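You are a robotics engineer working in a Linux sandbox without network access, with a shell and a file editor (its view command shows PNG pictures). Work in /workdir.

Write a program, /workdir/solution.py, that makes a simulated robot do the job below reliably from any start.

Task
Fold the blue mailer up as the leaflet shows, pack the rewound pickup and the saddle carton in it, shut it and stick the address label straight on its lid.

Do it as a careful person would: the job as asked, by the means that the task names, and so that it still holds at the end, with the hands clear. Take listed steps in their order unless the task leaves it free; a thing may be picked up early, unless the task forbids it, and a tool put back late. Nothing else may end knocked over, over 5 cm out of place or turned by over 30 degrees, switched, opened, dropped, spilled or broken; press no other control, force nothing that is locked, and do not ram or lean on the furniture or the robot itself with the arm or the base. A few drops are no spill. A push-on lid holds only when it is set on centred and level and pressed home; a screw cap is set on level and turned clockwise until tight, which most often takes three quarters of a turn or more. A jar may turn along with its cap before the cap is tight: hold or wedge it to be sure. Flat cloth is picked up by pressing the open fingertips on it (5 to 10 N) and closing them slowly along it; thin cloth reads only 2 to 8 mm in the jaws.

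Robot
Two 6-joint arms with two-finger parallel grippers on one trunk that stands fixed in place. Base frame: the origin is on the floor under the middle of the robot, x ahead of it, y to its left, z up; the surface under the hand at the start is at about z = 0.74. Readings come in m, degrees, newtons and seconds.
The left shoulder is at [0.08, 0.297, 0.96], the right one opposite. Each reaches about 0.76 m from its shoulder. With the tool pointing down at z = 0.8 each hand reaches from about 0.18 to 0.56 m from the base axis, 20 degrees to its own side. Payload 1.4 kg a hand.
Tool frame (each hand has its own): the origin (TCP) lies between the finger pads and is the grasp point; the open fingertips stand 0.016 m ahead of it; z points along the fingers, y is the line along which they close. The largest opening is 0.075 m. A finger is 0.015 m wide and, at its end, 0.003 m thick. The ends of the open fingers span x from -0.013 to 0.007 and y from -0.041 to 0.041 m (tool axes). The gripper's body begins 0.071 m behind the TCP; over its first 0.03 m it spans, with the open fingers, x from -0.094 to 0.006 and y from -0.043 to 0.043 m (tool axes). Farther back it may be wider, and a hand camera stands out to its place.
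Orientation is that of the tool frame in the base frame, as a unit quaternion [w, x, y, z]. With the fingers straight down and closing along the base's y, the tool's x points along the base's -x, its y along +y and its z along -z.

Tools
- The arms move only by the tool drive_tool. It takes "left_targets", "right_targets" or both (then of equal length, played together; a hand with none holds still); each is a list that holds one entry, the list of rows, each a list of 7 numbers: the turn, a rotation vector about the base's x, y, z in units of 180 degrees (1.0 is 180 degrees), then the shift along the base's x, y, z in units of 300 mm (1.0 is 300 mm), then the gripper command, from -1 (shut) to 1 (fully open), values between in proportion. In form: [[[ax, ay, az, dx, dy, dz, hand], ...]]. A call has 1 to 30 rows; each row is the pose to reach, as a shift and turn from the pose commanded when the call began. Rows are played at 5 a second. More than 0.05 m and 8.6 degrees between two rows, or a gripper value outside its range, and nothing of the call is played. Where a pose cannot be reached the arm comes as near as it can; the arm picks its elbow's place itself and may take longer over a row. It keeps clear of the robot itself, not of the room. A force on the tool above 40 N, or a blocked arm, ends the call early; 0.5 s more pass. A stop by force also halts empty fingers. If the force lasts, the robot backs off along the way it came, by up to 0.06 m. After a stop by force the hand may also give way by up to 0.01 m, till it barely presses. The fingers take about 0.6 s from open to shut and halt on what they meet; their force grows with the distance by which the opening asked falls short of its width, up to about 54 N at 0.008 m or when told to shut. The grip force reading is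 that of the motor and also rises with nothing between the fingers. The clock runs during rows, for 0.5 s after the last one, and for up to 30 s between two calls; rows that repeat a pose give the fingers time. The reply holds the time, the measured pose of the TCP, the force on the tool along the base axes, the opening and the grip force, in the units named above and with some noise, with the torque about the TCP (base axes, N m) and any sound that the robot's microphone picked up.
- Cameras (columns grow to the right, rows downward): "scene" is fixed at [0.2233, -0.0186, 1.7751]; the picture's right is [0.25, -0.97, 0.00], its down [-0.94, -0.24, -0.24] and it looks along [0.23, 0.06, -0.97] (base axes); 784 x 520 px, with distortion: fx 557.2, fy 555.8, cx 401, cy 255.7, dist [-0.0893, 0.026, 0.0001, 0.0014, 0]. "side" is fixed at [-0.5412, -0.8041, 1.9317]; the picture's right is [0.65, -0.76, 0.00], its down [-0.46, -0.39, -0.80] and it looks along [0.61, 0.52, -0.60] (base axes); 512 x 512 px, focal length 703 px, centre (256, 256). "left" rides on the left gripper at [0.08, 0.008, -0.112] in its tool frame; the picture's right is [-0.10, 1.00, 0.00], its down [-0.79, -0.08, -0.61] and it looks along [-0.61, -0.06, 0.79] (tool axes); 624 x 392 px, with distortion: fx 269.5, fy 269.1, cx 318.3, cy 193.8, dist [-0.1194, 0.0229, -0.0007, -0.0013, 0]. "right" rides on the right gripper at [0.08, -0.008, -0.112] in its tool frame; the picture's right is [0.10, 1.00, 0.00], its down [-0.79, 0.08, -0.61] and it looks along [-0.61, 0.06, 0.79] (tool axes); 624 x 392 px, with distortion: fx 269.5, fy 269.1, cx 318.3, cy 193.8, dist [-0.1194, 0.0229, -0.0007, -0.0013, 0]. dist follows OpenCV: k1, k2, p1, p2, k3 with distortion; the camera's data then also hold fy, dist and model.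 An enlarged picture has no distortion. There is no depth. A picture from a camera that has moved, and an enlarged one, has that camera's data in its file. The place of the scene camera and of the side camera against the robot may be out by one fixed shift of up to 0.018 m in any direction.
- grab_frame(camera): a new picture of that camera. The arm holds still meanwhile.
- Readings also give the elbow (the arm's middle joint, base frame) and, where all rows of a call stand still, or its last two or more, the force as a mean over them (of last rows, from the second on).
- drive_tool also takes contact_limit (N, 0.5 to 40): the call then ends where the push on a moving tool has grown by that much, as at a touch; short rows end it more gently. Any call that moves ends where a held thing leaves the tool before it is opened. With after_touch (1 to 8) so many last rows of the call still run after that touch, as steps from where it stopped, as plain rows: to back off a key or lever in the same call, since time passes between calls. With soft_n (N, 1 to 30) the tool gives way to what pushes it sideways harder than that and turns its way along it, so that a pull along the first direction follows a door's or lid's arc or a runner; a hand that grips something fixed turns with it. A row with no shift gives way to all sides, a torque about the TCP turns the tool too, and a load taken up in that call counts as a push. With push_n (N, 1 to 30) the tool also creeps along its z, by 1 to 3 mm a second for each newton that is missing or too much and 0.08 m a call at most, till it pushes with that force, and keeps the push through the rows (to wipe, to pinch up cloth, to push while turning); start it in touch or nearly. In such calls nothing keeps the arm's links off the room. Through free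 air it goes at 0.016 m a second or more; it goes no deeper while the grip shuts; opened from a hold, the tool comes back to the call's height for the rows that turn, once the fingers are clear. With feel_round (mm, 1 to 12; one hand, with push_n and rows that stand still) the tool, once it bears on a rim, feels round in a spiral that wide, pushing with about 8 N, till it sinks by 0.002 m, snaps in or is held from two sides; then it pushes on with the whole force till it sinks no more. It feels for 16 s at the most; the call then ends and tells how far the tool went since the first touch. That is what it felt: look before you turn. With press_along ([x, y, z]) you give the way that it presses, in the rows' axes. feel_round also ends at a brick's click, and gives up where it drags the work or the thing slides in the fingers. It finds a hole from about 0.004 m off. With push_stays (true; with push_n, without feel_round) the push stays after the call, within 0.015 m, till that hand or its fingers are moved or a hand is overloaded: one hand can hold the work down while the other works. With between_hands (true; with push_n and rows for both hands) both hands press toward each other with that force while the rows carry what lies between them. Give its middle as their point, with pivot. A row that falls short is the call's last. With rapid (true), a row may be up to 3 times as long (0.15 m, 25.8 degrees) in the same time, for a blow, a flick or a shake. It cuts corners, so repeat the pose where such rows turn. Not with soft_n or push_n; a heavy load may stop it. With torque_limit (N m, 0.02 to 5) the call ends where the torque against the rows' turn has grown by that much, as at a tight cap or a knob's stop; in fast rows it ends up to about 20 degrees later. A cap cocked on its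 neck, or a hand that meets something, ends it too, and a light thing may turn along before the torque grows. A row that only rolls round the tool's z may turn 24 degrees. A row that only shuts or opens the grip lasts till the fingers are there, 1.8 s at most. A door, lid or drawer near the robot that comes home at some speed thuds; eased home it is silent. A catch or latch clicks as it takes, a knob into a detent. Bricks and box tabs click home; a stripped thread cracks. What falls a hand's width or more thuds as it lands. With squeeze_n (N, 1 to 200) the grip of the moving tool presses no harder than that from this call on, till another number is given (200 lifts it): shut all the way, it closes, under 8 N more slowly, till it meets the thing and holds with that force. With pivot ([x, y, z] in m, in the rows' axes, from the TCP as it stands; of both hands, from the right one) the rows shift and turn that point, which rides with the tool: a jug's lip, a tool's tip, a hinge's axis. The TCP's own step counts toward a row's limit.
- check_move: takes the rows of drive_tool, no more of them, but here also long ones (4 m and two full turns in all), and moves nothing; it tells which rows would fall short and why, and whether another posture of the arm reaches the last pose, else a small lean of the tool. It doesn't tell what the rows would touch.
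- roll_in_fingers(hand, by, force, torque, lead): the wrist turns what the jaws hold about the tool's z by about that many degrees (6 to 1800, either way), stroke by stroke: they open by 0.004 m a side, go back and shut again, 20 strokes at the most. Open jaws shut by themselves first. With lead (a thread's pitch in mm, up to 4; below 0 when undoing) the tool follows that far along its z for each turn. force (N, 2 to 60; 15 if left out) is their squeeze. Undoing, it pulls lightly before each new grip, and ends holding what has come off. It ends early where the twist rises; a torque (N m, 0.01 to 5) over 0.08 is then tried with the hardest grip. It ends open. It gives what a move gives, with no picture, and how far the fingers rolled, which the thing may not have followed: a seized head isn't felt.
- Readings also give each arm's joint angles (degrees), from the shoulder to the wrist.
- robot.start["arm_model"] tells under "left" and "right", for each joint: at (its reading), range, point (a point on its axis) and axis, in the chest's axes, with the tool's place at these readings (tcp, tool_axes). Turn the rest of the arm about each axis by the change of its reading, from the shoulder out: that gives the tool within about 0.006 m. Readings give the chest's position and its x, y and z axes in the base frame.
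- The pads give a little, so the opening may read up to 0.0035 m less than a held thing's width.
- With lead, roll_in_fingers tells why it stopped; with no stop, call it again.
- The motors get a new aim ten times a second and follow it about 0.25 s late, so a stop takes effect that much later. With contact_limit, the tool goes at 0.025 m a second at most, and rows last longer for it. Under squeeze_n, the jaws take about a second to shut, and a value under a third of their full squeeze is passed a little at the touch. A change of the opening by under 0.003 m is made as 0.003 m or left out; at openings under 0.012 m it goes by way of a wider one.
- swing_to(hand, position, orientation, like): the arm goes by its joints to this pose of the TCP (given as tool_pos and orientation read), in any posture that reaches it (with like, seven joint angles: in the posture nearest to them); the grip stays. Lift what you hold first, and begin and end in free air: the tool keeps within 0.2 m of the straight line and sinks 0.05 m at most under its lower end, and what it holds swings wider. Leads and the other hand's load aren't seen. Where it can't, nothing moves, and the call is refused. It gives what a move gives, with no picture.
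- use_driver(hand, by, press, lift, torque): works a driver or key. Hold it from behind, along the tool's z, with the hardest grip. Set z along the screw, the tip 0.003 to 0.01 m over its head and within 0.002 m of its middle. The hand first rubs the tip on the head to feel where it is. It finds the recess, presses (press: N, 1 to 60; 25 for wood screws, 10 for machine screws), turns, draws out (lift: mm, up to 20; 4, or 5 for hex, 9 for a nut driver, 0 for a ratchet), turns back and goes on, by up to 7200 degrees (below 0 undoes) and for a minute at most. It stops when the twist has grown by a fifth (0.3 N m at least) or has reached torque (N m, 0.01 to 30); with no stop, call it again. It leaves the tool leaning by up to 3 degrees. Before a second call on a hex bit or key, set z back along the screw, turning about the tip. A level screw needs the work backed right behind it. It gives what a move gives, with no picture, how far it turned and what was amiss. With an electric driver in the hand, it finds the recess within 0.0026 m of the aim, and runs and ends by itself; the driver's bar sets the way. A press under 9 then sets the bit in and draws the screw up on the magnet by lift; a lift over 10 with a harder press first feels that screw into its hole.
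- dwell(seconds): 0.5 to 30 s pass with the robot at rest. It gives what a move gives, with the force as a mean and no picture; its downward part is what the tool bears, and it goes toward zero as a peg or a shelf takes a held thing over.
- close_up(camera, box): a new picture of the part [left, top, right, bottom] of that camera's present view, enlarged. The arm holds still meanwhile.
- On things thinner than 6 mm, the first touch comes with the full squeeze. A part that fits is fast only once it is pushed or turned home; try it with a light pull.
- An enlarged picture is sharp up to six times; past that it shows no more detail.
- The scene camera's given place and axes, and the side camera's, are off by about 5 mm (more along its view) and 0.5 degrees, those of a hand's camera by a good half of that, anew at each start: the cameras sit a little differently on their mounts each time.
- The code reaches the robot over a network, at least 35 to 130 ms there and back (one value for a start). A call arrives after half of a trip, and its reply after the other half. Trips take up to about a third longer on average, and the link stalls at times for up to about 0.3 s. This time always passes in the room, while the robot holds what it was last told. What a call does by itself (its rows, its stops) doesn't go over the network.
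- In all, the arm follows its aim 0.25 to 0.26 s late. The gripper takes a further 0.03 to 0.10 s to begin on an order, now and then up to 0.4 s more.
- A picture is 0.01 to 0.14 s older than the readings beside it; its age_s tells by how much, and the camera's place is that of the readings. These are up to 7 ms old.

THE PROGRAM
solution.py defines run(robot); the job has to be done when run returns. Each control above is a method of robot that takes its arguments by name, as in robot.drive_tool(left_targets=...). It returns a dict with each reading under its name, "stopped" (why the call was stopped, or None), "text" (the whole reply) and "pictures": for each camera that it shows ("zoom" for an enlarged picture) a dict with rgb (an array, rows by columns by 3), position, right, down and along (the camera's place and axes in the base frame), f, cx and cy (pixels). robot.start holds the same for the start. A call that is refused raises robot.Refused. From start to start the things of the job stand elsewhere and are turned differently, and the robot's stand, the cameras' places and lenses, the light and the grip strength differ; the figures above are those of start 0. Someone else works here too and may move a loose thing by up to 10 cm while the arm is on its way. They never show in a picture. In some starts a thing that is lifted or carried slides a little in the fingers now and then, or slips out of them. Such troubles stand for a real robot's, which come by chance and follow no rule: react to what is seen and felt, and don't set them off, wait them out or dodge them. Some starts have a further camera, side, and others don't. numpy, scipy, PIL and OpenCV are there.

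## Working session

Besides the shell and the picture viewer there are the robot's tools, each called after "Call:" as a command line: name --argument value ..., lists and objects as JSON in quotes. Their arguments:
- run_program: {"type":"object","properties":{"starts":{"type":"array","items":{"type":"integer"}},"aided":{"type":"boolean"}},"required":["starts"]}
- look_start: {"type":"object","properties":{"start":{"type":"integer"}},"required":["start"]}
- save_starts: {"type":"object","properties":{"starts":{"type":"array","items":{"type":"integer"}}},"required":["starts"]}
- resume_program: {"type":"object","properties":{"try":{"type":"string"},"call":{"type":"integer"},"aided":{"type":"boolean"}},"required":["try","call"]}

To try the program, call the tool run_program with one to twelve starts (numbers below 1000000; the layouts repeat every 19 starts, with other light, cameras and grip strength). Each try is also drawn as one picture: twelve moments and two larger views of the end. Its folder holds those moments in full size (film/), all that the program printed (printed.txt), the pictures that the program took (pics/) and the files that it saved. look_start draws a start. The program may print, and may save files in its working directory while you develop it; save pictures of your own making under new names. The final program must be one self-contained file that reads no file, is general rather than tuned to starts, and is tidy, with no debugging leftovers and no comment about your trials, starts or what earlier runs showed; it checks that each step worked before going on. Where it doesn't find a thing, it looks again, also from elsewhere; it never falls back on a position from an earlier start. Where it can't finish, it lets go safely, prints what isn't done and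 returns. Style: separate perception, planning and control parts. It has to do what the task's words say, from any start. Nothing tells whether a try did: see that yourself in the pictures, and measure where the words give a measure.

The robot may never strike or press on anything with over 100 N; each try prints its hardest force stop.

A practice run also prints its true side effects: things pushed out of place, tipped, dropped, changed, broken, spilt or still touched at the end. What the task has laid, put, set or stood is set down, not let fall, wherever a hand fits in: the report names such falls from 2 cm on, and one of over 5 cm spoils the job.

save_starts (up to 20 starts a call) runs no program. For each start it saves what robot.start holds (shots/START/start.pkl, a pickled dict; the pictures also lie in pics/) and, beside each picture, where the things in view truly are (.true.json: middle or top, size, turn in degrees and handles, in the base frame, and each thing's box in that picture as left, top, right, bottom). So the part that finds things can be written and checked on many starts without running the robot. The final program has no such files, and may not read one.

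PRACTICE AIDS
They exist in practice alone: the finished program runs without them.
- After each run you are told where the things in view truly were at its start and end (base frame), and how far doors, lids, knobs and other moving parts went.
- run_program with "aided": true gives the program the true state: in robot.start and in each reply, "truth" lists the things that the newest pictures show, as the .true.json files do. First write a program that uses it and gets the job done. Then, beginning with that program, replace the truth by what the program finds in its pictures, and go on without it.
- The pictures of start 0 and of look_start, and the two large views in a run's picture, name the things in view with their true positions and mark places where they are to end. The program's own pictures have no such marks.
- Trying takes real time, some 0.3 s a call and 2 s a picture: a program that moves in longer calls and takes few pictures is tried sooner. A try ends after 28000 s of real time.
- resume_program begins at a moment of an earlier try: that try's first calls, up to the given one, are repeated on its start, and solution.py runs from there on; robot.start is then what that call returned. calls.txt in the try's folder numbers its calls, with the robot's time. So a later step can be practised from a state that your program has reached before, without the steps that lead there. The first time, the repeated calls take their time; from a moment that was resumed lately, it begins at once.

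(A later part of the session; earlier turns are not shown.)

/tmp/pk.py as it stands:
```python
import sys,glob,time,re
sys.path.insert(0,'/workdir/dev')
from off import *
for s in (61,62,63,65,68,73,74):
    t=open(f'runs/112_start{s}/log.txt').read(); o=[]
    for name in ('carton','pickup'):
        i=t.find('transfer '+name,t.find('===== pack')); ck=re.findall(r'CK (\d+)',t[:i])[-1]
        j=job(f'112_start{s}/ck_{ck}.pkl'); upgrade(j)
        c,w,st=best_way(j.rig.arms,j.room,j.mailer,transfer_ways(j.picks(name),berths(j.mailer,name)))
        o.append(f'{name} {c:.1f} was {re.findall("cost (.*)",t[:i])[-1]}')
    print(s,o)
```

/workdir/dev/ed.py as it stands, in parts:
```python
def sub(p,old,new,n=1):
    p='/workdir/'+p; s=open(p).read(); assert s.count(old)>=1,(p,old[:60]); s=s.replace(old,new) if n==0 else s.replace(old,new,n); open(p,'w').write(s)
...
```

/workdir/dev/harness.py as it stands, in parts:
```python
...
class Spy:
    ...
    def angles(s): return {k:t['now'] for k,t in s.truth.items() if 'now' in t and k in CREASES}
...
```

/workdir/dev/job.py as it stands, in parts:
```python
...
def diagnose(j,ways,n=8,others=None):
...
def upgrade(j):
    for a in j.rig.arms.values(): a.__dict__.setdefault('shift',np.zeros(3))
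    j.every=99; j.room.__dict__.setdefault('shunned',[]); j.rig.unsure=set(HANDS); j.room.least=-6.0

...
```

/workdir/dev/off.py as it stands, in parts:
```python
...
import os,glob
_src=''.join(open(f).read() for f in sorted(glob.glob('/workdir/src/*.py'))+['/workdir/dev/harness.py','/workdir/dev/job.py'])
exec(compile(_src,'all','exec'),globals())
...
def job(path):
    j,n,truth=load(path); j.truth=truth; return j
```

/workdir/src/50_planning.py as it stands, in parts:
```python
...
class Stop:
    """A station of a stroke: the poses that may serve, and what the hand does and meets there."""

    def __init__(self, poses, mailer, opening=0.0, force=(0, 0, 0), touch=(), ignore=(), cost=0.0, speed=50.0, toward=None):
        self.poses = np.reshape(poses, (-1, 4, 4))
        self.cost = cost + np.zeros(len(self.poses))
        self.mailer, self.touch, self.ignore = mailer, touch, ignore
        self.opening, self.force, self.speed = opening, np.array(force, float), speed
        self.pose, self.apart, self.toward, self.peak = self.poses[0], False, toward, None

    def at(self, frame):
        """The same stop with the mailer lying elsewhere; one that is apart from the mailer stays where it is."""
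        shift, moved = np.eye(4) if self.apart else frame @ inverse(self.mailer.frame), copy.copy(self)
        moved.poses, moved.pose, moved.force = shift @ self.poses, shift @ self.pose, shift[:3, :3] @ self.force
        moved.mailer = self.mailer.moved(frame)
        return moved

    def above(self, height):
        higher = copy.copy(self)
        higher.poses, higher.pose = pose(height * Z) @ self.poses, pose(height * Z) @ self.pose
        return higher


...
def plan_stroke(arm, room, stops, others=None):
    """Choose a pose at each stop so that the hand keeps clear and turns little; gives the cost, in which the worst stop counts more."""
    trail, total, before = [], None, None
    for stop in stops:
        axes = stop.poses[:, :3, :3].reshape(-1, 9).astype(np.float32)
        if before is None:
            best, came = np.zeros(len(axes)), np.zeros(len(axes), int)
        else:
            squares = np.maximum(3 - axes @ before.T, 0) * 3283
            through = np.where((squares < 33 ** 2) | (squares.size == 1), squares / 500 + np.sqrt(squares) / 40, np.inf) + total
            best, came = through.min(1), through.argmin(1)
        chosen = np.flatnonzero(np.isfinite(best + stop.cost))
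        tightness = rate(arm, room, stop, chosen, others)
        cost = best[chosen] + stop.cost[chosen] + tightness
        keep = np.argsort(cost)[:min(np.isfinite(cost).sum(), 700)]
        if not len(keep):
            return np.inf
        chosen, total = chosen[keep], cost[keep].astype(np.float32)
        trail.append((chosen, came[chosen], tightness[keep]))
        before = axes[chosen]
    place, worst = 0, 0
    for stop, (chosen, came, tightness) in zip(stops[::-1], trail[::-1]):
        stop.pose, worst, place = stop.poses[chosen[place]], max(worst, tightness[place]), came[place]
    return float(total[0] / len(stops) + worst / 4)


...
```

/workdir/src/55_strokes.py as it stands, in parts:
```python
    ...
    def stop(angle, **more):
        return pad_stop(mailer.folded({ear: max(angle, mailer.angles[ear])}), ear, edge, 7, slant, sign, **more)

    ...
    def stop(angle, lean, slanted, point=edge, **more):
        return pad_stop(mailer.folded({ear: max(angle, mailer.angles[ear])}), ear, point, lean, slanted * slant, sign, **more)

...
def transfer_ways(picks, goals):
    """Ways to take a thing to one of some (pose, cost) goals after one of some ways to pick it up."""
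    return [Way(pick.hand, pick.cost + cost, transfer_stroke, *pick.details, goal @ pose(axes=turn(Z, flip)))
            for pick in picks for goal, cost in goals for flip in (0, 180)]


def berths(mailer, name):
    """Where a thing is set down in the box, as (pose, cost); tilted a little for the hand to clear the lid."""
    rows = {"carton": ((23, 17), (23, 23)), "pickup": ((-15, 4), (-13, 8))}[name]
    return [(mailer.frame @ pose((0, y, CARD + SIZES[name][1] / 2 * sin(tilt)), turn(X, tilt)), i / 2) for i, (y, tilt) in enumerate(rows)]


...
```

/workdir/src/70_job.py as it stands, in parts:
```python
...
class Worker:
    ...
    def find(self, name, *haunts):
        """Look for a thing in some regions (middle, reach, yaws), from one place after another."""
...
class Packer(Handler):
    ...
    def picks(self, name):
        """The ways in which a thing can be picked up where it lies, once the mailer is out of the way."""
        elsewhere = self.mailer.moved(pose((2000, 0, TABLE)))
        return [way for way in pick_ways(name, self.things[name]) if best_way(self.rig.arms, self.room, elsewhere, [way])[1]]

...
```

```bash
cd /workdir; cat src/70_job.py | sed -n 1,400p
```

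```text
# ======================================================================================
# The job: finding things, moving about, holding and shifting the mailer
# ======================================================================================

CALIBRATION_POSES = [(0, 0, 0, 0, 170), (25, 30, 80, -30, 110), (-20, -30, 70, 30, 120), (30, -25, -20, 0, 100),
                     (-15, 30, -70, 20, 120), (20, 0, -100, -20, 130), (-25, 0, 20, 40, 90), (35, 10, 110, 0, 90)]
LOOKOUTS = ((400, 250, 990), (400, 60, 990))
HAUNTS = {"leaflet": ((530, -50), 220, np.arange(-110, -69, 3)), "feeder": ((450, -330), 220, np.arange(-150, -29, 6))}


class Worker:
    """What all steps share: what is known of the things, and moves through free air."""

    def __init__(self, robot):
        self.rig = Rig(robot)
        self.room = Room()
        self.mailer = Mailer(pose(WORK_AREA))
        self.doubts = dict.fromkeys(PANELS, 1.0)
        self.fast = {}
        self.things = {}
        self.packed = {}
        self.pins = {}

    def note(self, name, frame):
        self.things[name], self.room.blocks[name] = frame, obstacle(name, frame)

    def outlooks(self):
        """Pictures of the whole table: from above with the arms out of the way, then from each hand."""
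        rig = self.rig
        for hand in HANDS:
            self.park(hand, FULL_OPENING)
        yield rig.look("scene")
        for hand in HANDS:
            for x, y, z in LOOKOUTS:
                self.go(hand, natural_pose(rig.arms[hand], (x, -SIDE[hand] * y, z), 20), FULL_OPENING)
                yield rig.look(hand)
                yield rig.look("scene")
            self.park(hand, FULL_OPENING)

    def find(self, name, *haunts):
        """Look for a thing in some regions (middle, reach, yaws), from one place after another."""
        for view in self.outlooks():
            for haunt in haunts:
                frame = find_figure(view, FIGURES[name], *haunt)
                if frame is not None:
                    return frame
        raise Trouble(f"the {name} is not to be seen")

    def survey(self):
        """Find the table's edges and the things on it."""
        self.room = Room(self.room.blocks, *table_edges(next(self.outlooks())))
        for name, haunt in HAUNTS.items():
            self.note(name, self.find(name, haunt))
        for name in ITEMS:
            self.note(name, self.find(name, ((400, self.room.left_edge - 230), 240, np.arange(0, 180, 8))))

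    def calibration_pose(self, hand, pitch, sideways, roll, x, height):
        """A pose from which a hand's camera sees the flat blank, as near to a given attitude as there is room for."""
        arm, s = self.rig.arms[hand], SIDE[hand]
        for share in np.arange(1, 0, -0.1):
            position = np.maximum(self.mailer.point(x, 30, height + 40 * (1 - share)), (340 - 40 * share, -np.inf, 0))
            tip = natural_pose(arm, position, share * pitch, share * sideways * s, share * roll * s)
            q, slack = arm.solve(tip)
            balls = arm.balls(q[None], FULL_OPENING)
            if slack > 4 and self.room.slack(balls, self.mailer)[0] > 12 and (balls[0, :, 2] - BALL_RADII).min() > TABLE + 60:
                return tip
        return None

    def calibrate(self):
        """Look at the flat blank from all round, to learn what the arms' readings and the cameras' data are off by."""
        rig, calibration = self.rig, self.rig.calibration

        def sight(view, reach):
            found = read_blank(view, self.mailer.point(0, 0), reach, yaw_of(self.mailer.frame) + np.arange(-8, 9, 2))
            calibration.sightings += [(view, found[1])] if found else []
            return found

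        self.mailer = Mailer(self.find("blank", ((330, 0), 240, np.arange(-150, -29, 3))))
        for hand in HANDS:
            self.park(hand, FULL_OPENING)
        self.mailer = Mailer((sight(rig.look("scene", self.mailer.point(0, 60), 260), 21) or [self.mailer.frame])[0])
        for hand in HANDS:
            for tip in (self.calibration_pose(hand, *wish) for wish in CALIBRATION_POSES):
                if tip is not None:
                    self.go(hand, tip, FULL_OPENING)
                    view = rig.look(hand)
                    calibration.fingertips[hand] += [(view, *found) for found in open_fingertips(view)]
                    sight(view, 45)
            self.park(hand, FULL_OPENING)
        if min(sum(view.hand == hand for view, _ in calibration.sightings) for hand in HANDS) < 4:
            raise Setback("the blank was not seen often enough")
        self.mailer = Mailer(rig.calibrate(self.mailer.frame))

    def fit(self, view, mailer):
        """Take the mailer as a picture has it; gives whether it was made out near a guess."""
        solid = np.concatenate([view.arms] + [spheres_in(name, mailer.frame @ berth) for name, berth in self.packed.items()])
        doubts = {name: max(doubt, 2 + 3 * (mailer.angles[name] > 8)) for name, doubt in self.doubts.items()}
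        fast = self.fast | ({} if mailer.angles["base"] else {"base": 0})
        guess = mailer.moved(flat_pose(*mailer.frame[:2, 3], yaw_of(mailer.frame), TABLE)).folded(fast)
        sight = see_mailer(view, guess, solid, doubts | dict.fromkeys(fast, 1e-6))
        if sight.good:
            self.mailer = sight.levelled(self.rig.tip(view.hand)[:3, 3] if view.hand else mailer.point(0, 0)).folded(fast)
            self.doubts = sight.doubts
        return sight.good

    def observe(self, camera):
        rig = self.rig
        return self.fit(rig.look(camera) if camera in HANDS else rig.look(camera, self.mailer.point(0, 20, 40), 230), self.mailer)

    def check(self, hand, shift=np.inf):
        """Make sure that the mailer is as it is believed to be, by a hand's camera or else from above."""
        was = self.mailer.frame
        if not self.observe(hand) and not self.observe("scene"):
            raise Setback("the mailer is not as expected")
        if np.linalg.norm((self.mailer.frame - was)[:2, 3]) + 1.5 * np.linalg.norm(turn_between(was, self.mailer.frame)) > shift:
            raise Setback("the mailer has moved")

    def locate(self):
        """Find the mailer wherever it is, with its loose creases more and more in doubt."""
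        for looks, view in enumerate(self.outlooks()):
            self.doubts = {name: max(doubt, min(5 + 5 * looks, 12)) for name, doubt in self.doubts.items()}
            frame = search_figure(view, card_figure(self.mailer), self.mailer.point(0, 0), 180, yaw_of(self.mailer.frame) + np.arange(-60, 61, 4))[0]
            view = view if view.hand else self.rig.look("scene", apply(frame, (0, 20, 40)), 230)
            if self.fit(view, self.mailer) or self.fit(view, self.mailer.moved(frame)):
                return
        raise Trouble("the mailer cannot be made out")

    def go(self, hand, goal, opening):
        rig = self.rig
        for _ in range(3):
            self.come_free(hand)
            rig.settle(hand)
            start = rig.tip(hand), rig.grip[hand]
            if rig.follow(hand, plan_route(rig.arms[hand], self.room, self.mailer, start, (goal, opening), rig.claims(OTHER[hand]))):
                return
        raise Setback(f"the {hand} arm does not get through")

    def draw_back(self, hand, distances, enough):
        """Move a hand back or up by the least of some distances that gives it enough room, or else the most room."""
        rig, arm = self.rig, self.rig.arms[hand]
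        tip = rig.tip(hand)
        poses = np.array([pose(away * unit(up * Z - tip[:3, 2])) @ tip for away in distances for up in (1, 0, 4)])
        q, reach = arm.solve(poses)
        slack = np.where(reach > 2, self.room.slack(arm.balls(q, rig.grip[hand]), self.mailer, others=rig.claims(OTHER[hand])), -99)
        if slack.max() > -1:
            rig.follow(hand, [Stop(poses[np.argmax(np.minimum(slack, enough))], self.mailer, rig.grip[hand], speed=70)])

    def come_free(self, hand):
        """Draw the fingers back if they may be touching the card."""
        if self.room.slack(self.rig.balls(hand), self.mailer)[0] < -1:
            self.draw_back(hand, (20, 40, 60), 4)

    def let_go(self):
        """Take both hands off the mailer and up, without trusting what is believed of it."""
        for hand in HANDS:
            self.unpin(hand)
            if self.rig.tip(hand)[2, 3] < self.mailer.top() + 40:
                self.draw_back(hand, (130, 100, 70, 40), 0)

    def park(self, hand, opening=0.0):
        self.unpin(hand)
        goal = natural_pose(self.rig.arms[hand], (300, -SIDE[hand] * 430, 1000), 14)
        if np.linalg.norm((goal - self.rig.tip(hand))[:3, 3]) > 30:
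            self.go(hand, goal, opening)

    def unpin(self, hand):
        if hand in self.pins:
            self.rig.follow(hand, self.pins.pop(hand)[1:])


class Handler(Worker):
    """Carries out the ways of doing a step, with the other hand holding the mailer."""

    def make_room(self, hand, stops):
        """Take the other hand away if it is near these stops."""
        if OTHER[hand] not in self.pins and gaps(swept(self.rig.arms[hand], stops[::2]), self.rig.claims(OTHER[hand])).min() < 35:
            self.park(OTHER[hand])

    def pinning(self, hand):
        """The spheres of the other arm if it holds the card down."""
        return self.rig.claims(OTHER[hand]) if OTHER[hand] in self.pins else None

    def still_helps(self, way, stops):
        """Whether the other hand presses the card down well enough for a way's stops where it is."""
        rig, hand = self.rig, OTHER[way.hand]
        old, arm, room = self.pins.get(hand, [None])[0], rig.arms[way.hand], self.room
        return (old and any(np.linalg.norm(old.mailer.point(x, y) - old.pose[:3, 3]) < 12 for x, y, _ in way.spots)
                and all(room.slack(rig.balls(hand), stop.mailer, old.touch)[0] > -3 for stop in stops[::2])
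                and plan_stroke(arm, room, stops) + 1 > plan_stroke(arm, room, stops, rig.claims(hand)))

    def help_with(self, way):
        """Have the other hand hold the mailer as a way needs it, or go out of the way."""
        hand, stops = OTHER[way.hand], sum(way.strokes(self.mailer), [])
        if not way.spots and not way.holds:
            self.park(hand)
        elif not self.still_helps(way, in_place(stops)):
            help_ = best_help(self.rig.arms, self.room.lenient(), way, stops)[1]
            if help_ is None:
                raise Setback("no way to hold the mailer")
            for either in HANDS:
                self.unpin(either)
            self.pin(hand, help_) if way.spots else self.hold(help_)

    def pin(self, hand, pin):
        self.approach(hand, [Stop(pose(15 * Z) @ pin.pose, self.mailer)])
        pin = pin.at(self.mailer.frame)
        self.rig.follow(hand, [Stop(pin.pose, self.mailer, 0, -Z, speed=30), pin])
        self.pins[hand] = [pin, Stop(pin.pose, self.mailer, speed=40), Stop(pose(15 * Z) @ pin.pose, self.mailer)]

    def hold(self, way):
        """Have a hand do a way's strokes but for leaving the card."""
        self.approach(way.hand, sum(self.choose([way])[1], []))
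        take, there, back = self.choose([way])[1]
        self.take_up(way.hand, take)
        self.play(way.hand, there, hold=3)
        self.pins[way.hand] = (take + there)[-1:] + back

    def choose(self, ways, others=None):
        """The best of some ways and its strokes."""
        cost, way, strokes = best_way(self.rig.arms, self.room.lenient(), self.mailer, ways, others)
        if way is None:
            raise Setback("no way to reach the card")
        return way, strokes

    def way_for(self, *steps, together=1):
        """The way to do the first of some steps, after sliding the mailer if need be to where the first few can be done."""
        for attempt in range(5):
            cost, way = best_first_way(self.rig.arms, self.room, self.mailer, steps[:together])
            if cost + self.room.dislike(self.mailer.frame) < 7 + 2 * attempt or attempt == 4:
                break
            goal = place_for(self.rig.arms, self.room, self.mailer, steps, together)
            slide = None if goal is None or np.allclose(goal, self.mailer.frame) else self.carrying(holding_ways(self.mailer), goal)
            if slide is None:
                break
            self.perform(slide)
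        if way is None:
            raise Setback("no place for the mailer where the card can be reached")
        return way

    def carrying(self, ways, goal):
        """The best of some grips, with the mailer slid to a place or as near to it as one grip allows."""
        for share in (1, 0.75, 0.5, 0.3) if goal is not None else ():
            part_way = blend(self.mailer.frame, goal, share)
            way = best_way(self.rig.arms, self.room, self.mailer, [carried(way, part_way) for way in ways])[1]
            if way:
                return way
        return None

    def approach(self, hand, stops):
        """Bring a hand to the first of some stops and look at the mailer from there."""
        self.unpin(hand)
        self.make_room(hand, stops)
        self.go(hand, stops[0].pose, stops[0].opening)
        self.check(hand, 24)

    def take_up(self, hand, stops):
        """Play the stops that take up the card; make sure that it is between the fingers, or else that it did not block them."""
        was = self.mailer
        self.play(hand, stops, hold=4)
        if self.rig.opening(hand) < 1 if grips(stops) else self.rig.short_of(hand, stops[-1]) > 12:
            self.play(hand, stops[::-1])
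            self.expect(was)
            raise Setback("the fingers missed the card")

    def play(self, hand, stops, hold=1):
        if stops:
            self.rig.follow(hand, stops, hold)
            self.expect(stops[-1].mailer)

    def push(self, hand, stops, holding):
        """Push along some stops; gives whether the fingers got to the last one."""
        lag = self.rig.push(hand, stops, holding)
        self.expect(stops[-1].mailer)
        return lag < 15

    def expect(self, mailer):
        self.doubts |= {name: 12.0 for name in PANELS if abs(mailer.angles[name] - self.mailer.angles[name]) > 4}
        self.mailer = mailer

    def loosen(self, ear):
        """Pry up an ear that is too near the table for a finger to get under it."""
        for _ in range(3):
            if self.mailer.rise(ear) < 5:
                self.perform(self.choose(pry_ways(ear))[0])

    @contextlib.contextmanager
    def tilted(self, side):
        """Meanwhile the hand that holds the mailer lifts one side of it off the table."""
        hand = OTHER[side]
        hold = self.pins[hand][0]
        self.rig.follow(hand, [tilting(hold, side)], hold=2)
        try:
            yield
        finally:
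            self.rig.follow(hand, [Stop(hold.pose, self.mailer, speed=30), hold])

    def perform(self, way, seconds=0, finish=None):
        """Take up the card, bend it, hold it so for a while or finish it off, and leave it."""
        hand, other = way.hand, OTHER[way.hand]
        if way.lifts:
            self.loosen(way.lifts)
        slides = not np.allclose(way.strokes(self.mailer)[-1][-1].mailer.frame, self.mailer.frame)
        self.unpin(hand)
        self.help_with(way)
        self.approach(hand, sum(self.choose([way], None if slides else self.pinning(hand))[1], []))
        take, there, back = self.choose([from_attitude(way, self.rig.tip(hand))], None if slides else self.pinning(hand))[1]
        with self.tilted(hand) if way.tilts else contextlib.nullcontext():
            self.take_up(hand, take)
        if slides:
            self.park(other)
        holding = self.pins[other][0] if way.pushes and way.holds else None
        before = self.mailer
        if way.pushes:
            arrived = self.push(hand, there, holding)
        else:
            self.play(hand, there)
            arrived = grips(take) or self.rig.short_of(hand, there[-1]) < 20
        if grips(take) and self.rig.opening(hand) < 1:
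            raise Setback("the card slipped out of the fingers")
        if arrived and seconds:
            self.rig.wait(seconds)
        if arrived and finish:
            finish(hand, there[-1])
        if holding:
            self.rig.follow(other, [holding], hold=0)
        self.play(hand, back)
        if not arrived:
            self.expect(before)
        self.check(hand)

    def achieve(self, aim, done, step, tries=4):
        """Do a step until its aim is reached; after a setback, take stock first, and after several, try it elsewhere."""
        places = []
        for _ in range(tries):
            if done():
                return
            self.room.shunned = places
            try:
                step()
            except Setback as setback:
                print(f"Trying again to {aim}: {setback}.")
                self.let_go()
                self.locate()
            places.append(self.mailer.frame)
        if not done():
            raise Trouble(f"could not {aim}")


# ======================================================================================
# The job: folding, packing and labelling
# ======================================================================================

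class Packer(Handler):
    """Picks up the things that are to be packed and sets them down."""

    def spot(self, name, camera, reach=30, yaws=np.arange(-24, 25, 8)):
        """Look for a thing round where it was, and take it as this camera has it; gives whether it was seen."""
        was = self.things[name]
        frame = find_figure(self.rig.look(camera), FIGURES[name], was[:3, 3], reach, yaw_of(was) + yaws)
        if frame is not None:
            self.note(name, frame)
        return frame is not None

    def search(self, name):
        """Find a thing that is not where it was."""
        self.note(name, self.find(name, *((self.things[name][:3, 3], reach, np.arange(0, 180, 8)) for reach in (130, 400))))
        self.stow(name)

    def stow(self, name):
        """Count a thing as packed if it lies within the box's walls."""
        berth = inverse(self.mailer.frame) @ self.things[name]
        if self.fast and (np.abs(apply(berth, box_corners(SIZES[name]))[:, :2]) < (HALF_WIDTH + 4, HALF_DEPTH + 8)).all():
            self.packed[name] = berth
            del self.room.blocks[name]

    def picks(self, name):
        """The ways in which a thing can be picked up where it lies, once the mailer is out of the way."""
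        elsewhere = self.mailer.moved(pose((2000, 0, TABLE)))
        return [way for way in pick_ways(name, self.things[name]) if best_way(self.rig.arms, self.room, elsewhere, [way])[1]]

    def holds(self, hand, name):
        return abs(self.rig.opening(hand) + 1 - SIZES[name][1]) < 3.5

    def fetch(self, way):
        """Grip a thing where the hand's camera sees it and lift it; gives its pose in the hand."""
        hand, (name, was, pitch, roll, _) = way.hand, way.details
        self.park(OTHER[hand])
        self.unpin(hand)
        above = self.choose([way])[1][0][0]
        self.go(hand, above.pose, above.opening)
        if self.spot(name, hand) and np.linalg.norm((self.things[name] - was)[:3, 3]) < 15:
            take, lift, _ = self.choose([Way(hand, 0, pick_stroke, name, self.things[name], pitch, roll)])[1]
            self.play(hand, take, hold=4)
            self.play(hand, lift)
            if self.holds(hand, name):
                return inverse(take[-1].poses[0]) @ self.things[name]
            self.play(hand, take[::-1])
        self.search(name)
        raise Setback(f"the {name} was not where it had been")
```

```bash
cd /workdir; cat src/70_job.py | sed -n 400,640p
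```

```text
    def transfer(self, way):
        """Take a thing to its place."""
        hand, arm, name = way.hand, self.rig.arms[way.hand], way.details[0]
        in_hand, (_, (_, *there), back) = self.fetch(way), way.strokes(self.mailer)
        del self.room.blocks[name]
        arm.load = apply(in_hand, box_corners(np.maximum(np.subtract(SIZES[name], 18), 0), (0, 0, 12))[::2])
        self.go(hand, there[0].pose, there[0].opening)
        arm.load = NO_LOAD
        if not back[0].apart and self.observe(hand):
            there, back = ([stop.at(self.mailer.frame) for stop in stops] for stops in (there, back))
        self.play(hand, there)
        arrived = self.holds(hand, name)
        self.play(hand, back[:1], hold=3)
        self.play(hand, back[1:])
        placed = back[0].pose @ in_hand
        self.note(name, flat_pose(*placed[:2, 3], yaw_of(placed), TABLE))
        if not arrived:
            self.search(name)
            raise Setback(f"the {name} slipped out of the fingers")
        self.stow(name)

    def better_places(self, name):
        """Places to set a thing aside, if it lies where the work will be."""
        now = max(FAR_ENOUGH - distance_from_work(self.mailer, self.things[name]), 0) / 12
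        return [place for place in parking_places(self.rig.arms["left"], self.room, self.mailer, name) if place[1] < now - 2.5]

    def clear_table(self):
        for name in sorted(ITEMS, key=lambda name: distance_from_work(self.mailer, self.things[name])):
            self.achieve(f"set the {name} aside", lambda: not self.better_places(name),
                         lambda: self.transfer(self.choose(transfer_ways(self.picks(name), self.better_places(name)[:40:2]))[0]))

    def pack(self):
        def step(name):
            picks = self.picks(name)
            return lambda mailer: transfer_ways(picks, berths(mailer, name))

        for name in ITEMS:
            self.achieve(f"pack the {name}", lambda: name in self.packed,
                         lambda: self.transfer(self.way_for(*(step(name) for name in ITEMS if name not in self.packed))), 5)


class Job(Packer):
    """The steps of the leaflet."""

    labelled = False

    def get_ready(self):
        self.survey()
        self.achieve("calibrate", lambda: self.rig.arms["left"].zero_error.any(), self.calibrate, 3)
        self.survey()

    def bend(self, name, steps, seconds, together=1):
        """Bend a crease in the first of some steps' ways, and see where it comes to rest."""
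        self.perform(self.way_for(*steps, together=together), seconds)
        if self.doubts[name] > 9:
            self.locate()

    def fold(self, name, least, *how):
        """Bend a crease until it rests at an angle."""
        self.achieve(f"fold the {name}", lambda: self.mailer.angles[name] > least, lambda: self.bend(name, *how), 5)

    def settled(self, *names):
        """Take some creases to stay as they are, since from now on they are hard to see."""
        self.fast |= {name: self.mailer.angles[name] for name in names}

    def raise_walls(self):
        self.fold("back", 32, (raise_ways, lay_ways), 8, 2)
        self.achieve("raise the front wall", lambda: self.mailer.angles["front"] > 28 and self.mailer.angles["base"] < 10, self.lay_down, 5)
        for _ in range(2):
            self.achieve("fold the front", lambda: self.mailer.angles["front"] > 72, self.overfold_front, 5)
            self.fold("back", 70, (overfold_ways,), 15)

    def overfold_front(self):
        for side in HANDS:
            if self.mailer.angles[f"{side} front ear"] > 10:
                self.bend(f"{side} front ear", (functools.partial(flatten_ways, side=side), front_ways), 6)
        self.bend("front", (front_ways, overfold_ways), 15)

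    def lay_down(self):
        if self.mailer.angles["base"] < 10:
            self.perform(self.way_for(tip_ways, lay_ways, together=2))
        ways = lay_ways(self.mailer)
        goal = place_for(self.rig.arms, self.room, ways[0].strokes(self.mailer)[-1][-1].mailer, [front_ways, overfold_ways])
        self.perform(self.carrying(ways, goal) or self.choose(ways)[0])

    def fold_ears(self):
        for _, side, wall in itertools.product(range(2), HANDS, ("back", "front")):
            self.fold(f"{side} {wall} ear", 72, (functools.partial(ear_ways, wall=wall, side=side),), 4)
        self.settled(*EARS["front"], *EARS["back"])

    def roll_sides(self):
        for side in HANDS:
            self.achieve(f"latch the {side} wall", lambda: f"{side} inner" in self.fast, functools.partial(self.roll_side, side))
        self.fast |= {"front": 89.5, "back": 91}

    def roll_side(self, side):
        steps = [functools.partial(ways, side=side) for ways in (stand_ways, roll_ways)]
        self.fold(f"{side} outer", 25, steps, 4)
        self.perform(self.way_for(steps[1]), finish=functools.partial(self.latch, side))

    def latch(self, side, hand, pinch):
        """Pinch a rolled wall so that its tab lies over the slot; then lightly, and slide down it to drag the tab in."""
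        def at(down, opening, force=0.0):
            return Stop(pose(-down * Z) @ pinch.pose, self.mailer, opening, -force * Z, speed=30)

        rig, clicks = self.rig, self.rig.clicks
        for squeeze in (11, 9, 14):
            rig.follow(hand, [at(0, 0)], 5)
            rig.follow(hand, [at(0, 15)], 3)
            rig.follow(hand, [at(0, 0)], 8, squeeze_n=squeeze)
            height = rig.tip(hand)[2, 3]
            for force in LATCH_FORCES:
                rig.follow(hand, [at(force / 2.5, 0, force)], 2)
                if rig.clicks > clicks or height - rig.tip(hand)[2, 3] > 11:
                    break
            rig.follow(hand, [at(14, 0), at(14, 15), at(0, 15)], squeeze_n=200)
            if rig.clicks > clicks:
                self.fast |= dict.fromkeys(side_parts(side), 90)
                return

    def fold_flaps(self):
        self.fold("tuck", 54, (tuck_ways,), 5)
        self.settled("tuck")
        for side in HANDS:
            self.fold(f"{side} wing", 80, (functools.partial(wing_ways, side=side),), 4)
            self.settled(f"{side} wing")

    def is_shut(self):
        return self.mailer.angles["lid"] > 83

    def look_with(self, ways, others=None):
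        """Take a picture from the best of some outlooks and fit the mailer to it; gives the picture."""
        way, ((stop,), _, _) = self.choose(ways, others)
        if others is None:
            self.make_room(way.hand, [stop])
        self.go(way.hand, stop.pose, 0)
        view = self.rig.look(way.hand)
        self.fit(view, self.mailer)
        return view

    def inspect_lid(self):
        """Look along the lid's hinge, since a lid that is ajar stands out from there; gives the picture."""
        self.fast.pop("lid", None)
        self.doubts["lid"] = 12.0
        view = self.look_with([Way(hand, hand == "right", look_stroke, (0, 0, 40), (SIDE[hand], 0, 1)) for hand in HANDS])
        if self.is_shut():
            self.settled("lid")
        return view

    def shut_lid(self):
        def step():
            if self.mailer.angles["lid"] < 66 and not self.labelled:
                peels = self.peels()
                way = self.way_for(shut_ways, lambda mailer: stick_ways(mailer, peels))
                self.perform(way, 15, lambda *_: self.fast.update(tuck=90))
            else:
                self.perform(self.choose(press_ways(self.mailer, [(0, -30, 0)]))[0])
            self.inspect_lid()

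        self.achieve("shut the lid", lambda: "lid" in self.fast, step)

    def label_on_feeder(self):
        return self.things["feeder"] @ pose(LABEL_ON_FEEDER)

    def peels(self):
        """The ways in which the label can be peeled off the feeder."""
        return [way for way in peel_ways(self.label_on_feeder()) if best_way(self.rig.arms, self.room, self.mailer, [way])[1]]

    def peel(self, grip):
        above = peel_stroke(self.mailer, self.label_on_feeder(), grip)[0][0]
        self.park("left")
        self.go("right", above.pose, above.opening)
        amiss = read_label(self.rig.look("right"), self.label_on_feeder())
        if amiss is None:
            self.note("feeder", self.find("feeder", HAUNTS["feeder"]))
            raise Setback("the label was not where it had been")
        self.note("feeder", self.label_on_feeder() @ amiss @ inverse(pose(LABEL_ON_FEEDER)))
        take, there, back = peel_stroke(self.mailer, self.label_on_feeder(), grip)
        self.play("right", take, hold=4)
        self.play("right", there + back)
        if read_label(self.rig.look("right"), self.label_on_feeder()) is not None:
            raise Setback("the label did not come off the feeder")

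    def label_in_hand(self, way):
        """How the label is off its expected place in the right hand's fingers, as the left hand's camera sees it."""
        as_right_has_it, hanging = self.mailer, hanging_label(way.details[0][0] + LABEL_DROOP, LABEL_HOVER)
        others = swept(self.rig.arms["right"], sum(way.strokes(self.mailer), []))
        view = self.look_with([Way("left", 0, look_stroke, (10, 10, 100), hanging[:3, 2] + Z / 2)], others)
        amiss, self.mailer = read_label(view, self.mailer.frame @ hanging), as_right_has_it
        return np.eye(4) if amiss is None else amiss

    def stick_label(self):
        peels = self.peels()
        way = self.way_for(lambda mailer: stick_ways(mailer, peels))
        self.peel(*way.details)
        self.approach("right", way.strokes(self.mailer)[0])
        self.play("right", way.strokes(self.mailer)[0][:1])
        take, there, back = self.choose([Way("right", 0, stick_stroke, *way.details, self.label_in_hand(way))])[1]
        self.play("right", take + there)
        self.labelled, self.pins["right"] = True, there[-1:] + back
        self.pin("left", best_help(self.rig.arms, self.room, way, there[-1:] + back)[1])
        self.unpin("right")

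    def label(self):
        self.achieve("stick the label on", lambda: self.labelled, self.stick_label)
        rows = [(LABEL_ON_LID[0], y, opening) for opening in (0, 38) for y in np.linspace(35, -33, 6)]
        self.perform(self.choose(press_ways(self.mailer, rows))[0])

    def finish(self):
        """See that the lid stays shut and that the label is on it, and take the hands clear."""
        amiss = read_label(self.inspect_lid(), self.mailer.frame @ pose(LABEL_ON_LID))
        self.shut_lid()
        for hand in HANDS:
            self.park(hand)
        if amiss is None or abs(yaw_of(amiss)) > 6:
            raise Trouble("the label is not straight on the lid")


def run(robot):
    job = Job(robot)
    steps = {"find the things": job.get_ready, "clear the table": job.clear_table, "raise the front and back walls": job.raise_walls,
             "fold the ears in": job.fold_ears, "roll the side walls over": job.roll_sides, "pack": job.pack,
             "fold the tuck and the wings": job.fold_flaps, "shut the lid": job.shut_lid, "stick the label on": job.label,
             "check the parcel": job.finish}
    try:
        for name, step in list(steps.items()):
            step()
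            del steps[name]
        print("The mailer is packed, shut and labelled.")
    except (Trouble, robot.Refused) as trouble:
        print(f"Stopped: {trouble}. Not done: {'; '.join(steps)}.")
        job.let_go()
```

```bash
cd /workdir; cat > /tmp/pk2.py <<'E'
import sys,glob,time,re
sys.path.insert(0,'/workdir/dev')
from off import *
for s in (61,62,65,73):
    t=open(f'runs/112_start{s}/log.txt').read(); o=[]
    for name in ('carton','pickup'):
        i=t.find('transfer '+name,t.find('===== pack')); ck=re.findall(r'CK (\d+)',t[:i])[-1]
        j=job(f'112_start{s}/ck_{ck}.pkl'); upgrade(j)
        print(s,name,t[i:i+60].split('\n')[0], 'lid',round(j.mailer.angles['lid']),'back',round(j.mailer.angles['back']),'front',round(j.mailer.angles['front']))
        diagnose(j,transfer_ways(j.picks(name),berths(j.mailer,name)),3)
E
python3 /tmp/pk2.py; diff /tmp/src_0732/55_strokes.py src/55_strokes.py | head -80
```

```text
61 carton transfer carton left (14, 180) lid 1 back 88 front 89
l ['carton', 0, 180] 12 inf
l ['carton', 14, 180] 12 inf
l ['carton', 26, 180] 12 inf
61 pickup transfer pickup left (0, 0) lid 1 back 88 front 89
l ['pickup', 0, 0] 12 inf
l ['pickup', 0, 0] 12 inf
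l ['pickup', -14, 0] 12 inf
62 carton transfer carton left (14, 180) lid 2 back 87 front 89
l ['carton', 14, 180] 12 inf
l ['carton', 14, 180] 12 inf
l ['carton', 26, 180] 12 inf
62 pickup transfer pickup left (0, 180) lid 0 back 91 front 90
l ['pickup', 0, 180] 12 inf
l ['pickup', 0, 180] 12 8=tuck:-11b200 9=tuck:-11b200
l ['pickup', 14, 180] 12 8=tuck:-11b200 9=tuck:-11b200
65 carton transfer carton left (14, 180) lid 2 back 88 front 89
l ['carton', 0, 0] 12 inf
l ['carton', 0, 180] 12 6.6
l ['carton', -14, 0] 12 inf
65 pickup transfer pickup left (0, 0) lid 0 back 91 front 90
l ['pickup', 0, 0] 12 inf
l ['pickup', 0, 0] 12 inf
l ['pickup', -14, 0] 12 inf
73 carton transfer carton left (14, 180) lid 4 back 87 front 88
l ['carton', 14, 180] 12 inf
l ['carton', 26, 180] 12 inf
l ['carton', 14, 180] 12 inf
73 pickup transfer pickup left (0, 0) lid 4 back 87 front 88
l ['pickup', 0, 0] 12 inf
l ['pickup', -14, 0] 12 inf
l ['pickup', 0, 0] 12 inf
200c200,212
<     return [push(now, 0, 12), push(now, 0)], there, [push(130, 0.6), push(112, 0.3), push(95, 0), push(rest, 0, 10)]
---
>     return [push(now, 0, 12).above(45), push(now, 0, 12), push(now, 0)], there, [push(130, 0.6), push(112, 0.3), push(95, 0), push(rest, 0, 10)]
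> 
> 
> def flatten_stroke(mailer, side):
>     """Press a bent ear of the half-raised front wall back, since it would prop that wall up."""
>     ear, front = f"{side} front ear", mailer.angles["front"]
> 
>     def push(angle, give=0.0, force=0.0, gap=0.0):
>         return push_stop(mailer.folded({ear: angle, "front": front - give}), ear, (SIDE[side] * 116, -80), force, gap, INNER,
>                          touch=("table", "front"), flank=2.0, speed=45)
> 
>     now = mailer.angles[ear]
>     return [push(now, gap=14)], [push(now, gap=2), push(now / 2, 3, 0.5), push(-7, 8, 1.2)], [push(5, 6), push(5, 6, gap=14)]
266,267c278
<     leave = [stop("outer", 25, 90, 180, 0, 40, gap=15) for _ in range(2)]
<     leave[1].poses = pose(62 * Z) @ leave[1].poses
---
>     leave = [stop("outer", 25, 90, 180, 0, 40, gap=15).above(height) for height in (0, 62)]
361a373,380
> def base_spots(hand):
>     return spots_near(0, 15, [-SIDE[hand] * x for x in (0, 15, 30, 45)], (10, 30))
> 
> 
> def flatten_ways(mailer, side):
>     return [Way(side, 0, flatten_stroke, side, spots=base_spots(side), pushes=True)]
> 
> 
363,364c382
<     return [Way(hand, along / 60, front_stroke, SIDE[hand] * along,
<                 spots=spots_near(0, 15, [-SIDE[hand] * x for x in (0, 15, 30, 45)], (10, 30))) for hand in HANDS for along in (22, 40)]
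---
>     return [Way(hand, along / 60, front_stroke, SIDE[hand] * along, spots=base_spots(hand)) for hand in HANDS for along in (22, 40)]
435,437c453,455
<             ways += [Way(hand, 3 + abs(slant) / 30, ear_hold_stroke, wall, hand, slant, s, spots=ear_spots(wall, hand), lifts=f"{hand} {wall} ear")
<                      for slant in (0, 20, -15)]
<         elif wall == "front" and angle > 40:
---
>             ways += [Way(hand, 3 + 2 * (wall == "front") + abs(slant) / 30, ear_hold_stroke, wall, hand, slant, s, spots=ear_spots(wall, hand),
>                          lifts=f"{hand} {wall} ear") for slant in (0, 20, -15)]
>         elif wall == "front" and angle > 32:
452,455c470,473
< def thing_stop(mailer, name, frame, pitch, roll, apart, up, opening, speed=55):
<     """The fingers across a thing's width, or some way above that."""
<     grip = pose((0, 0, 6), turn(Y, pitch) @ turn(Z, roll) @ DOWN)
<     stop = Stop(pose(up * Z) @ frame @ grip, mailer, min(SIZES[name][1] + opening, 72), speed=speed,
---
> def thing_stop(mailer, name, frame, pitch, roll, apart, up, opening, speed=55, leans=(0,)):
>     """The fingers across a thing's width, or some way above that. Fingers that lean to one side tilt the thing as they shut."""
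>     grips = np.array([pose((0, 0, 6), turn(X, lean) @ turn(Y, pitch) @ turn(Z, roll) @ DOWN) for lean in leans])
>     stop = Stop(pose(up * Z) @ frame @ grips, mailer, min(SIZES[name][1] + opening, 72), speed=speed, cost=np.square(leans) / 16,
462c480
<     stop = functools.partial(thing_stop, mailer, name, start, pitch, roll, True)
---
>     stop = functools.partial(thing_stop, mailer, name, start, pitch, roll, True, leans=(0, 4, -4, 8, -8))
467c485,490
<     """Grip a thing; lift it and lower it at a goal, from over the box's walls if that is where it goes; and leave it."""
---
>     """Grip a thing, lift it, lower it at a goal and leave it.
> 
>     Into the box it goes from over the walls, and a little in front of its goal, clear of what is behind that."""
>     def stop(up, opening, speed=55, ahead=0.0):
>         return thing_stop(mailer, name, pose(mailer.direction(0, -ahead * in_box)) @ goal, pitch, roll, not in_box, up, opening, speed)
> 
470,471c493,494
<     stop, high = functools.partial(thing_stop, mailer, name, goal, pitch, roll, not in_box), 72 if in_box else 22
<     return take, lift + [stop(high, -7), stop(high / 2, -7), stop(8, -7), stop(-1, -7, 20)], [stop(0, 4, 20), stop(35, 4), stop(75, 4)]
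---
>     lower = [stop(up, -7, ahead=6) for up in ((72, 36, 7) if in_box else (22, 8))]
>     return take, lift + lower + [stop(-1, -7, 20)], [stop(0, 4, 20), stop(35, 4), stop(75, 4)]
486c509
<     rows = {"carton": ((19, 17), (19, 23)), "pickup": ((-15, 4), (-13, 8))}[name]
---
>     rows = {"carton": ((23, 17), (23, 23)), "pickup": ((-15, 4), (-13, 8))}[name]
```

```bash
cd /workdir; python3 - <<'E'
import sys; sys.path.insert(0,'dev')
from ed import *
sub('src/50_planning.py','''    """A station of a stroke: the poses that may serve, and what the hand does and meets there."""
''','''    """A station of a stroke: the poses that may serve, and what the hand does and meets there."""

    by_route = False
''')
sub('src/50_planning.py','(squares < 33 ** 2) | (squares.size == 1),','(squares < 33 ** 2) | (squares.size == 1 or stop.by_route),')
sub('src/55_strokes.py','''    lower = [stop(up, -7, ahead=6) for up in ((72, 36, 7) if in_box else (22, 8))]
''','''    lower = [stop(up, -7, ahead=6) for up in ((72, 36, 7) if in_box else (22, 8))]
    lower[0].by_route = True
''')
E
python3 /tmp/pk.py; grep -n "carton\|pickup" runs/112_start6*/log.txt | grep moved | head -30
```

```text
61 ['carton 4.2 was 2.3', 'pickup 3.0 was 3.1']
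62 ['carton 4.1 was 3.2', 'pickup 6.1 was 6.1']
63 ['carton 5.2 was 6.9', 'pickup 3.5 was inf']
65 ['carton 3.5 was 5.3', 'pickup 4.8 was 7.7']
68 ['carton 2.0 was 1.8', 'pickup 3.7 was 7.2']
73 ['carton 2.1 was 1.8', 'pickup 2.4 was 2.4']
74 ['carton 4.4 was 3.0', 'pickup 5.4 was 5.8']
runs/112_start61/log.txt:15:moved carton -> [500. 285.] 180 False
runs/112_start61/log.txt:25:moved pickup -> [380. 300.] 0 False
runs/112_start61/log.txt:265:moved carton -> [441.6 108.2] 101 True
runs/112_start61/log.txt:276:moved pickup -> [412.1 101.9] -79 True
runs/112_start62/log.txt:24:moved pickup -> [480. 345.] 180 False
runs/112_start62/log.txt:226:moved carton -> [410.8  61.7] 92 True
runs/112_start62/log.txt:237:moved pickup -> [380.3  59.7] 92 True
runs/112_start63/log.txt:23:moved carton -> [580.  232.5] 180 False
runs/112_start63/log.txt:33:moved pickup -> [500.  232.5] 90 False
runs/112_start63/log.txt:217:moved carton -> [465.7  55.6] 81 True
runs/112_start63/log.txt:236:moved pickup -> [431.   49.9] 120 True
runs/112_start65/log.txt:15:moved carton -> [540. 270.] 90 False
runs/112_start65/log.txt:259:moved carton -> [398.4 165.1] 100 True
runs/112_start65/log.txt:278:moved pickup -> [366.2 134.6] -70 True
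runs/112_start68/log.txt:15:moved pickup -> [560.  197.5] 0 False
runs/112_start68/log.txt:25:moved carton -> [460.  182.5] 90 False
runs/112_start68/log.txt:220:moved carton -> [462.7   5.3] 101 True
runs/112_start68/log.txt:239:moved pickup -> [429.4 -11.3] -60 True
```

```bash
cd /workdir; cat dev/full.py dev/mk.sh; dev/mk.sh dev/full.py; rm -rf /tmp/src_0835; cp -r src /tmp/src_0835
```

```text
def run(robot):
    watchdog(3600); do(Job(robot))
#!/bin/bash
cd /workdir; cat src/*.py dev/harness.py dev/job.py "$@" > solution.py; python3 -m py_compile solution.py; date +%T
08:28:44
```

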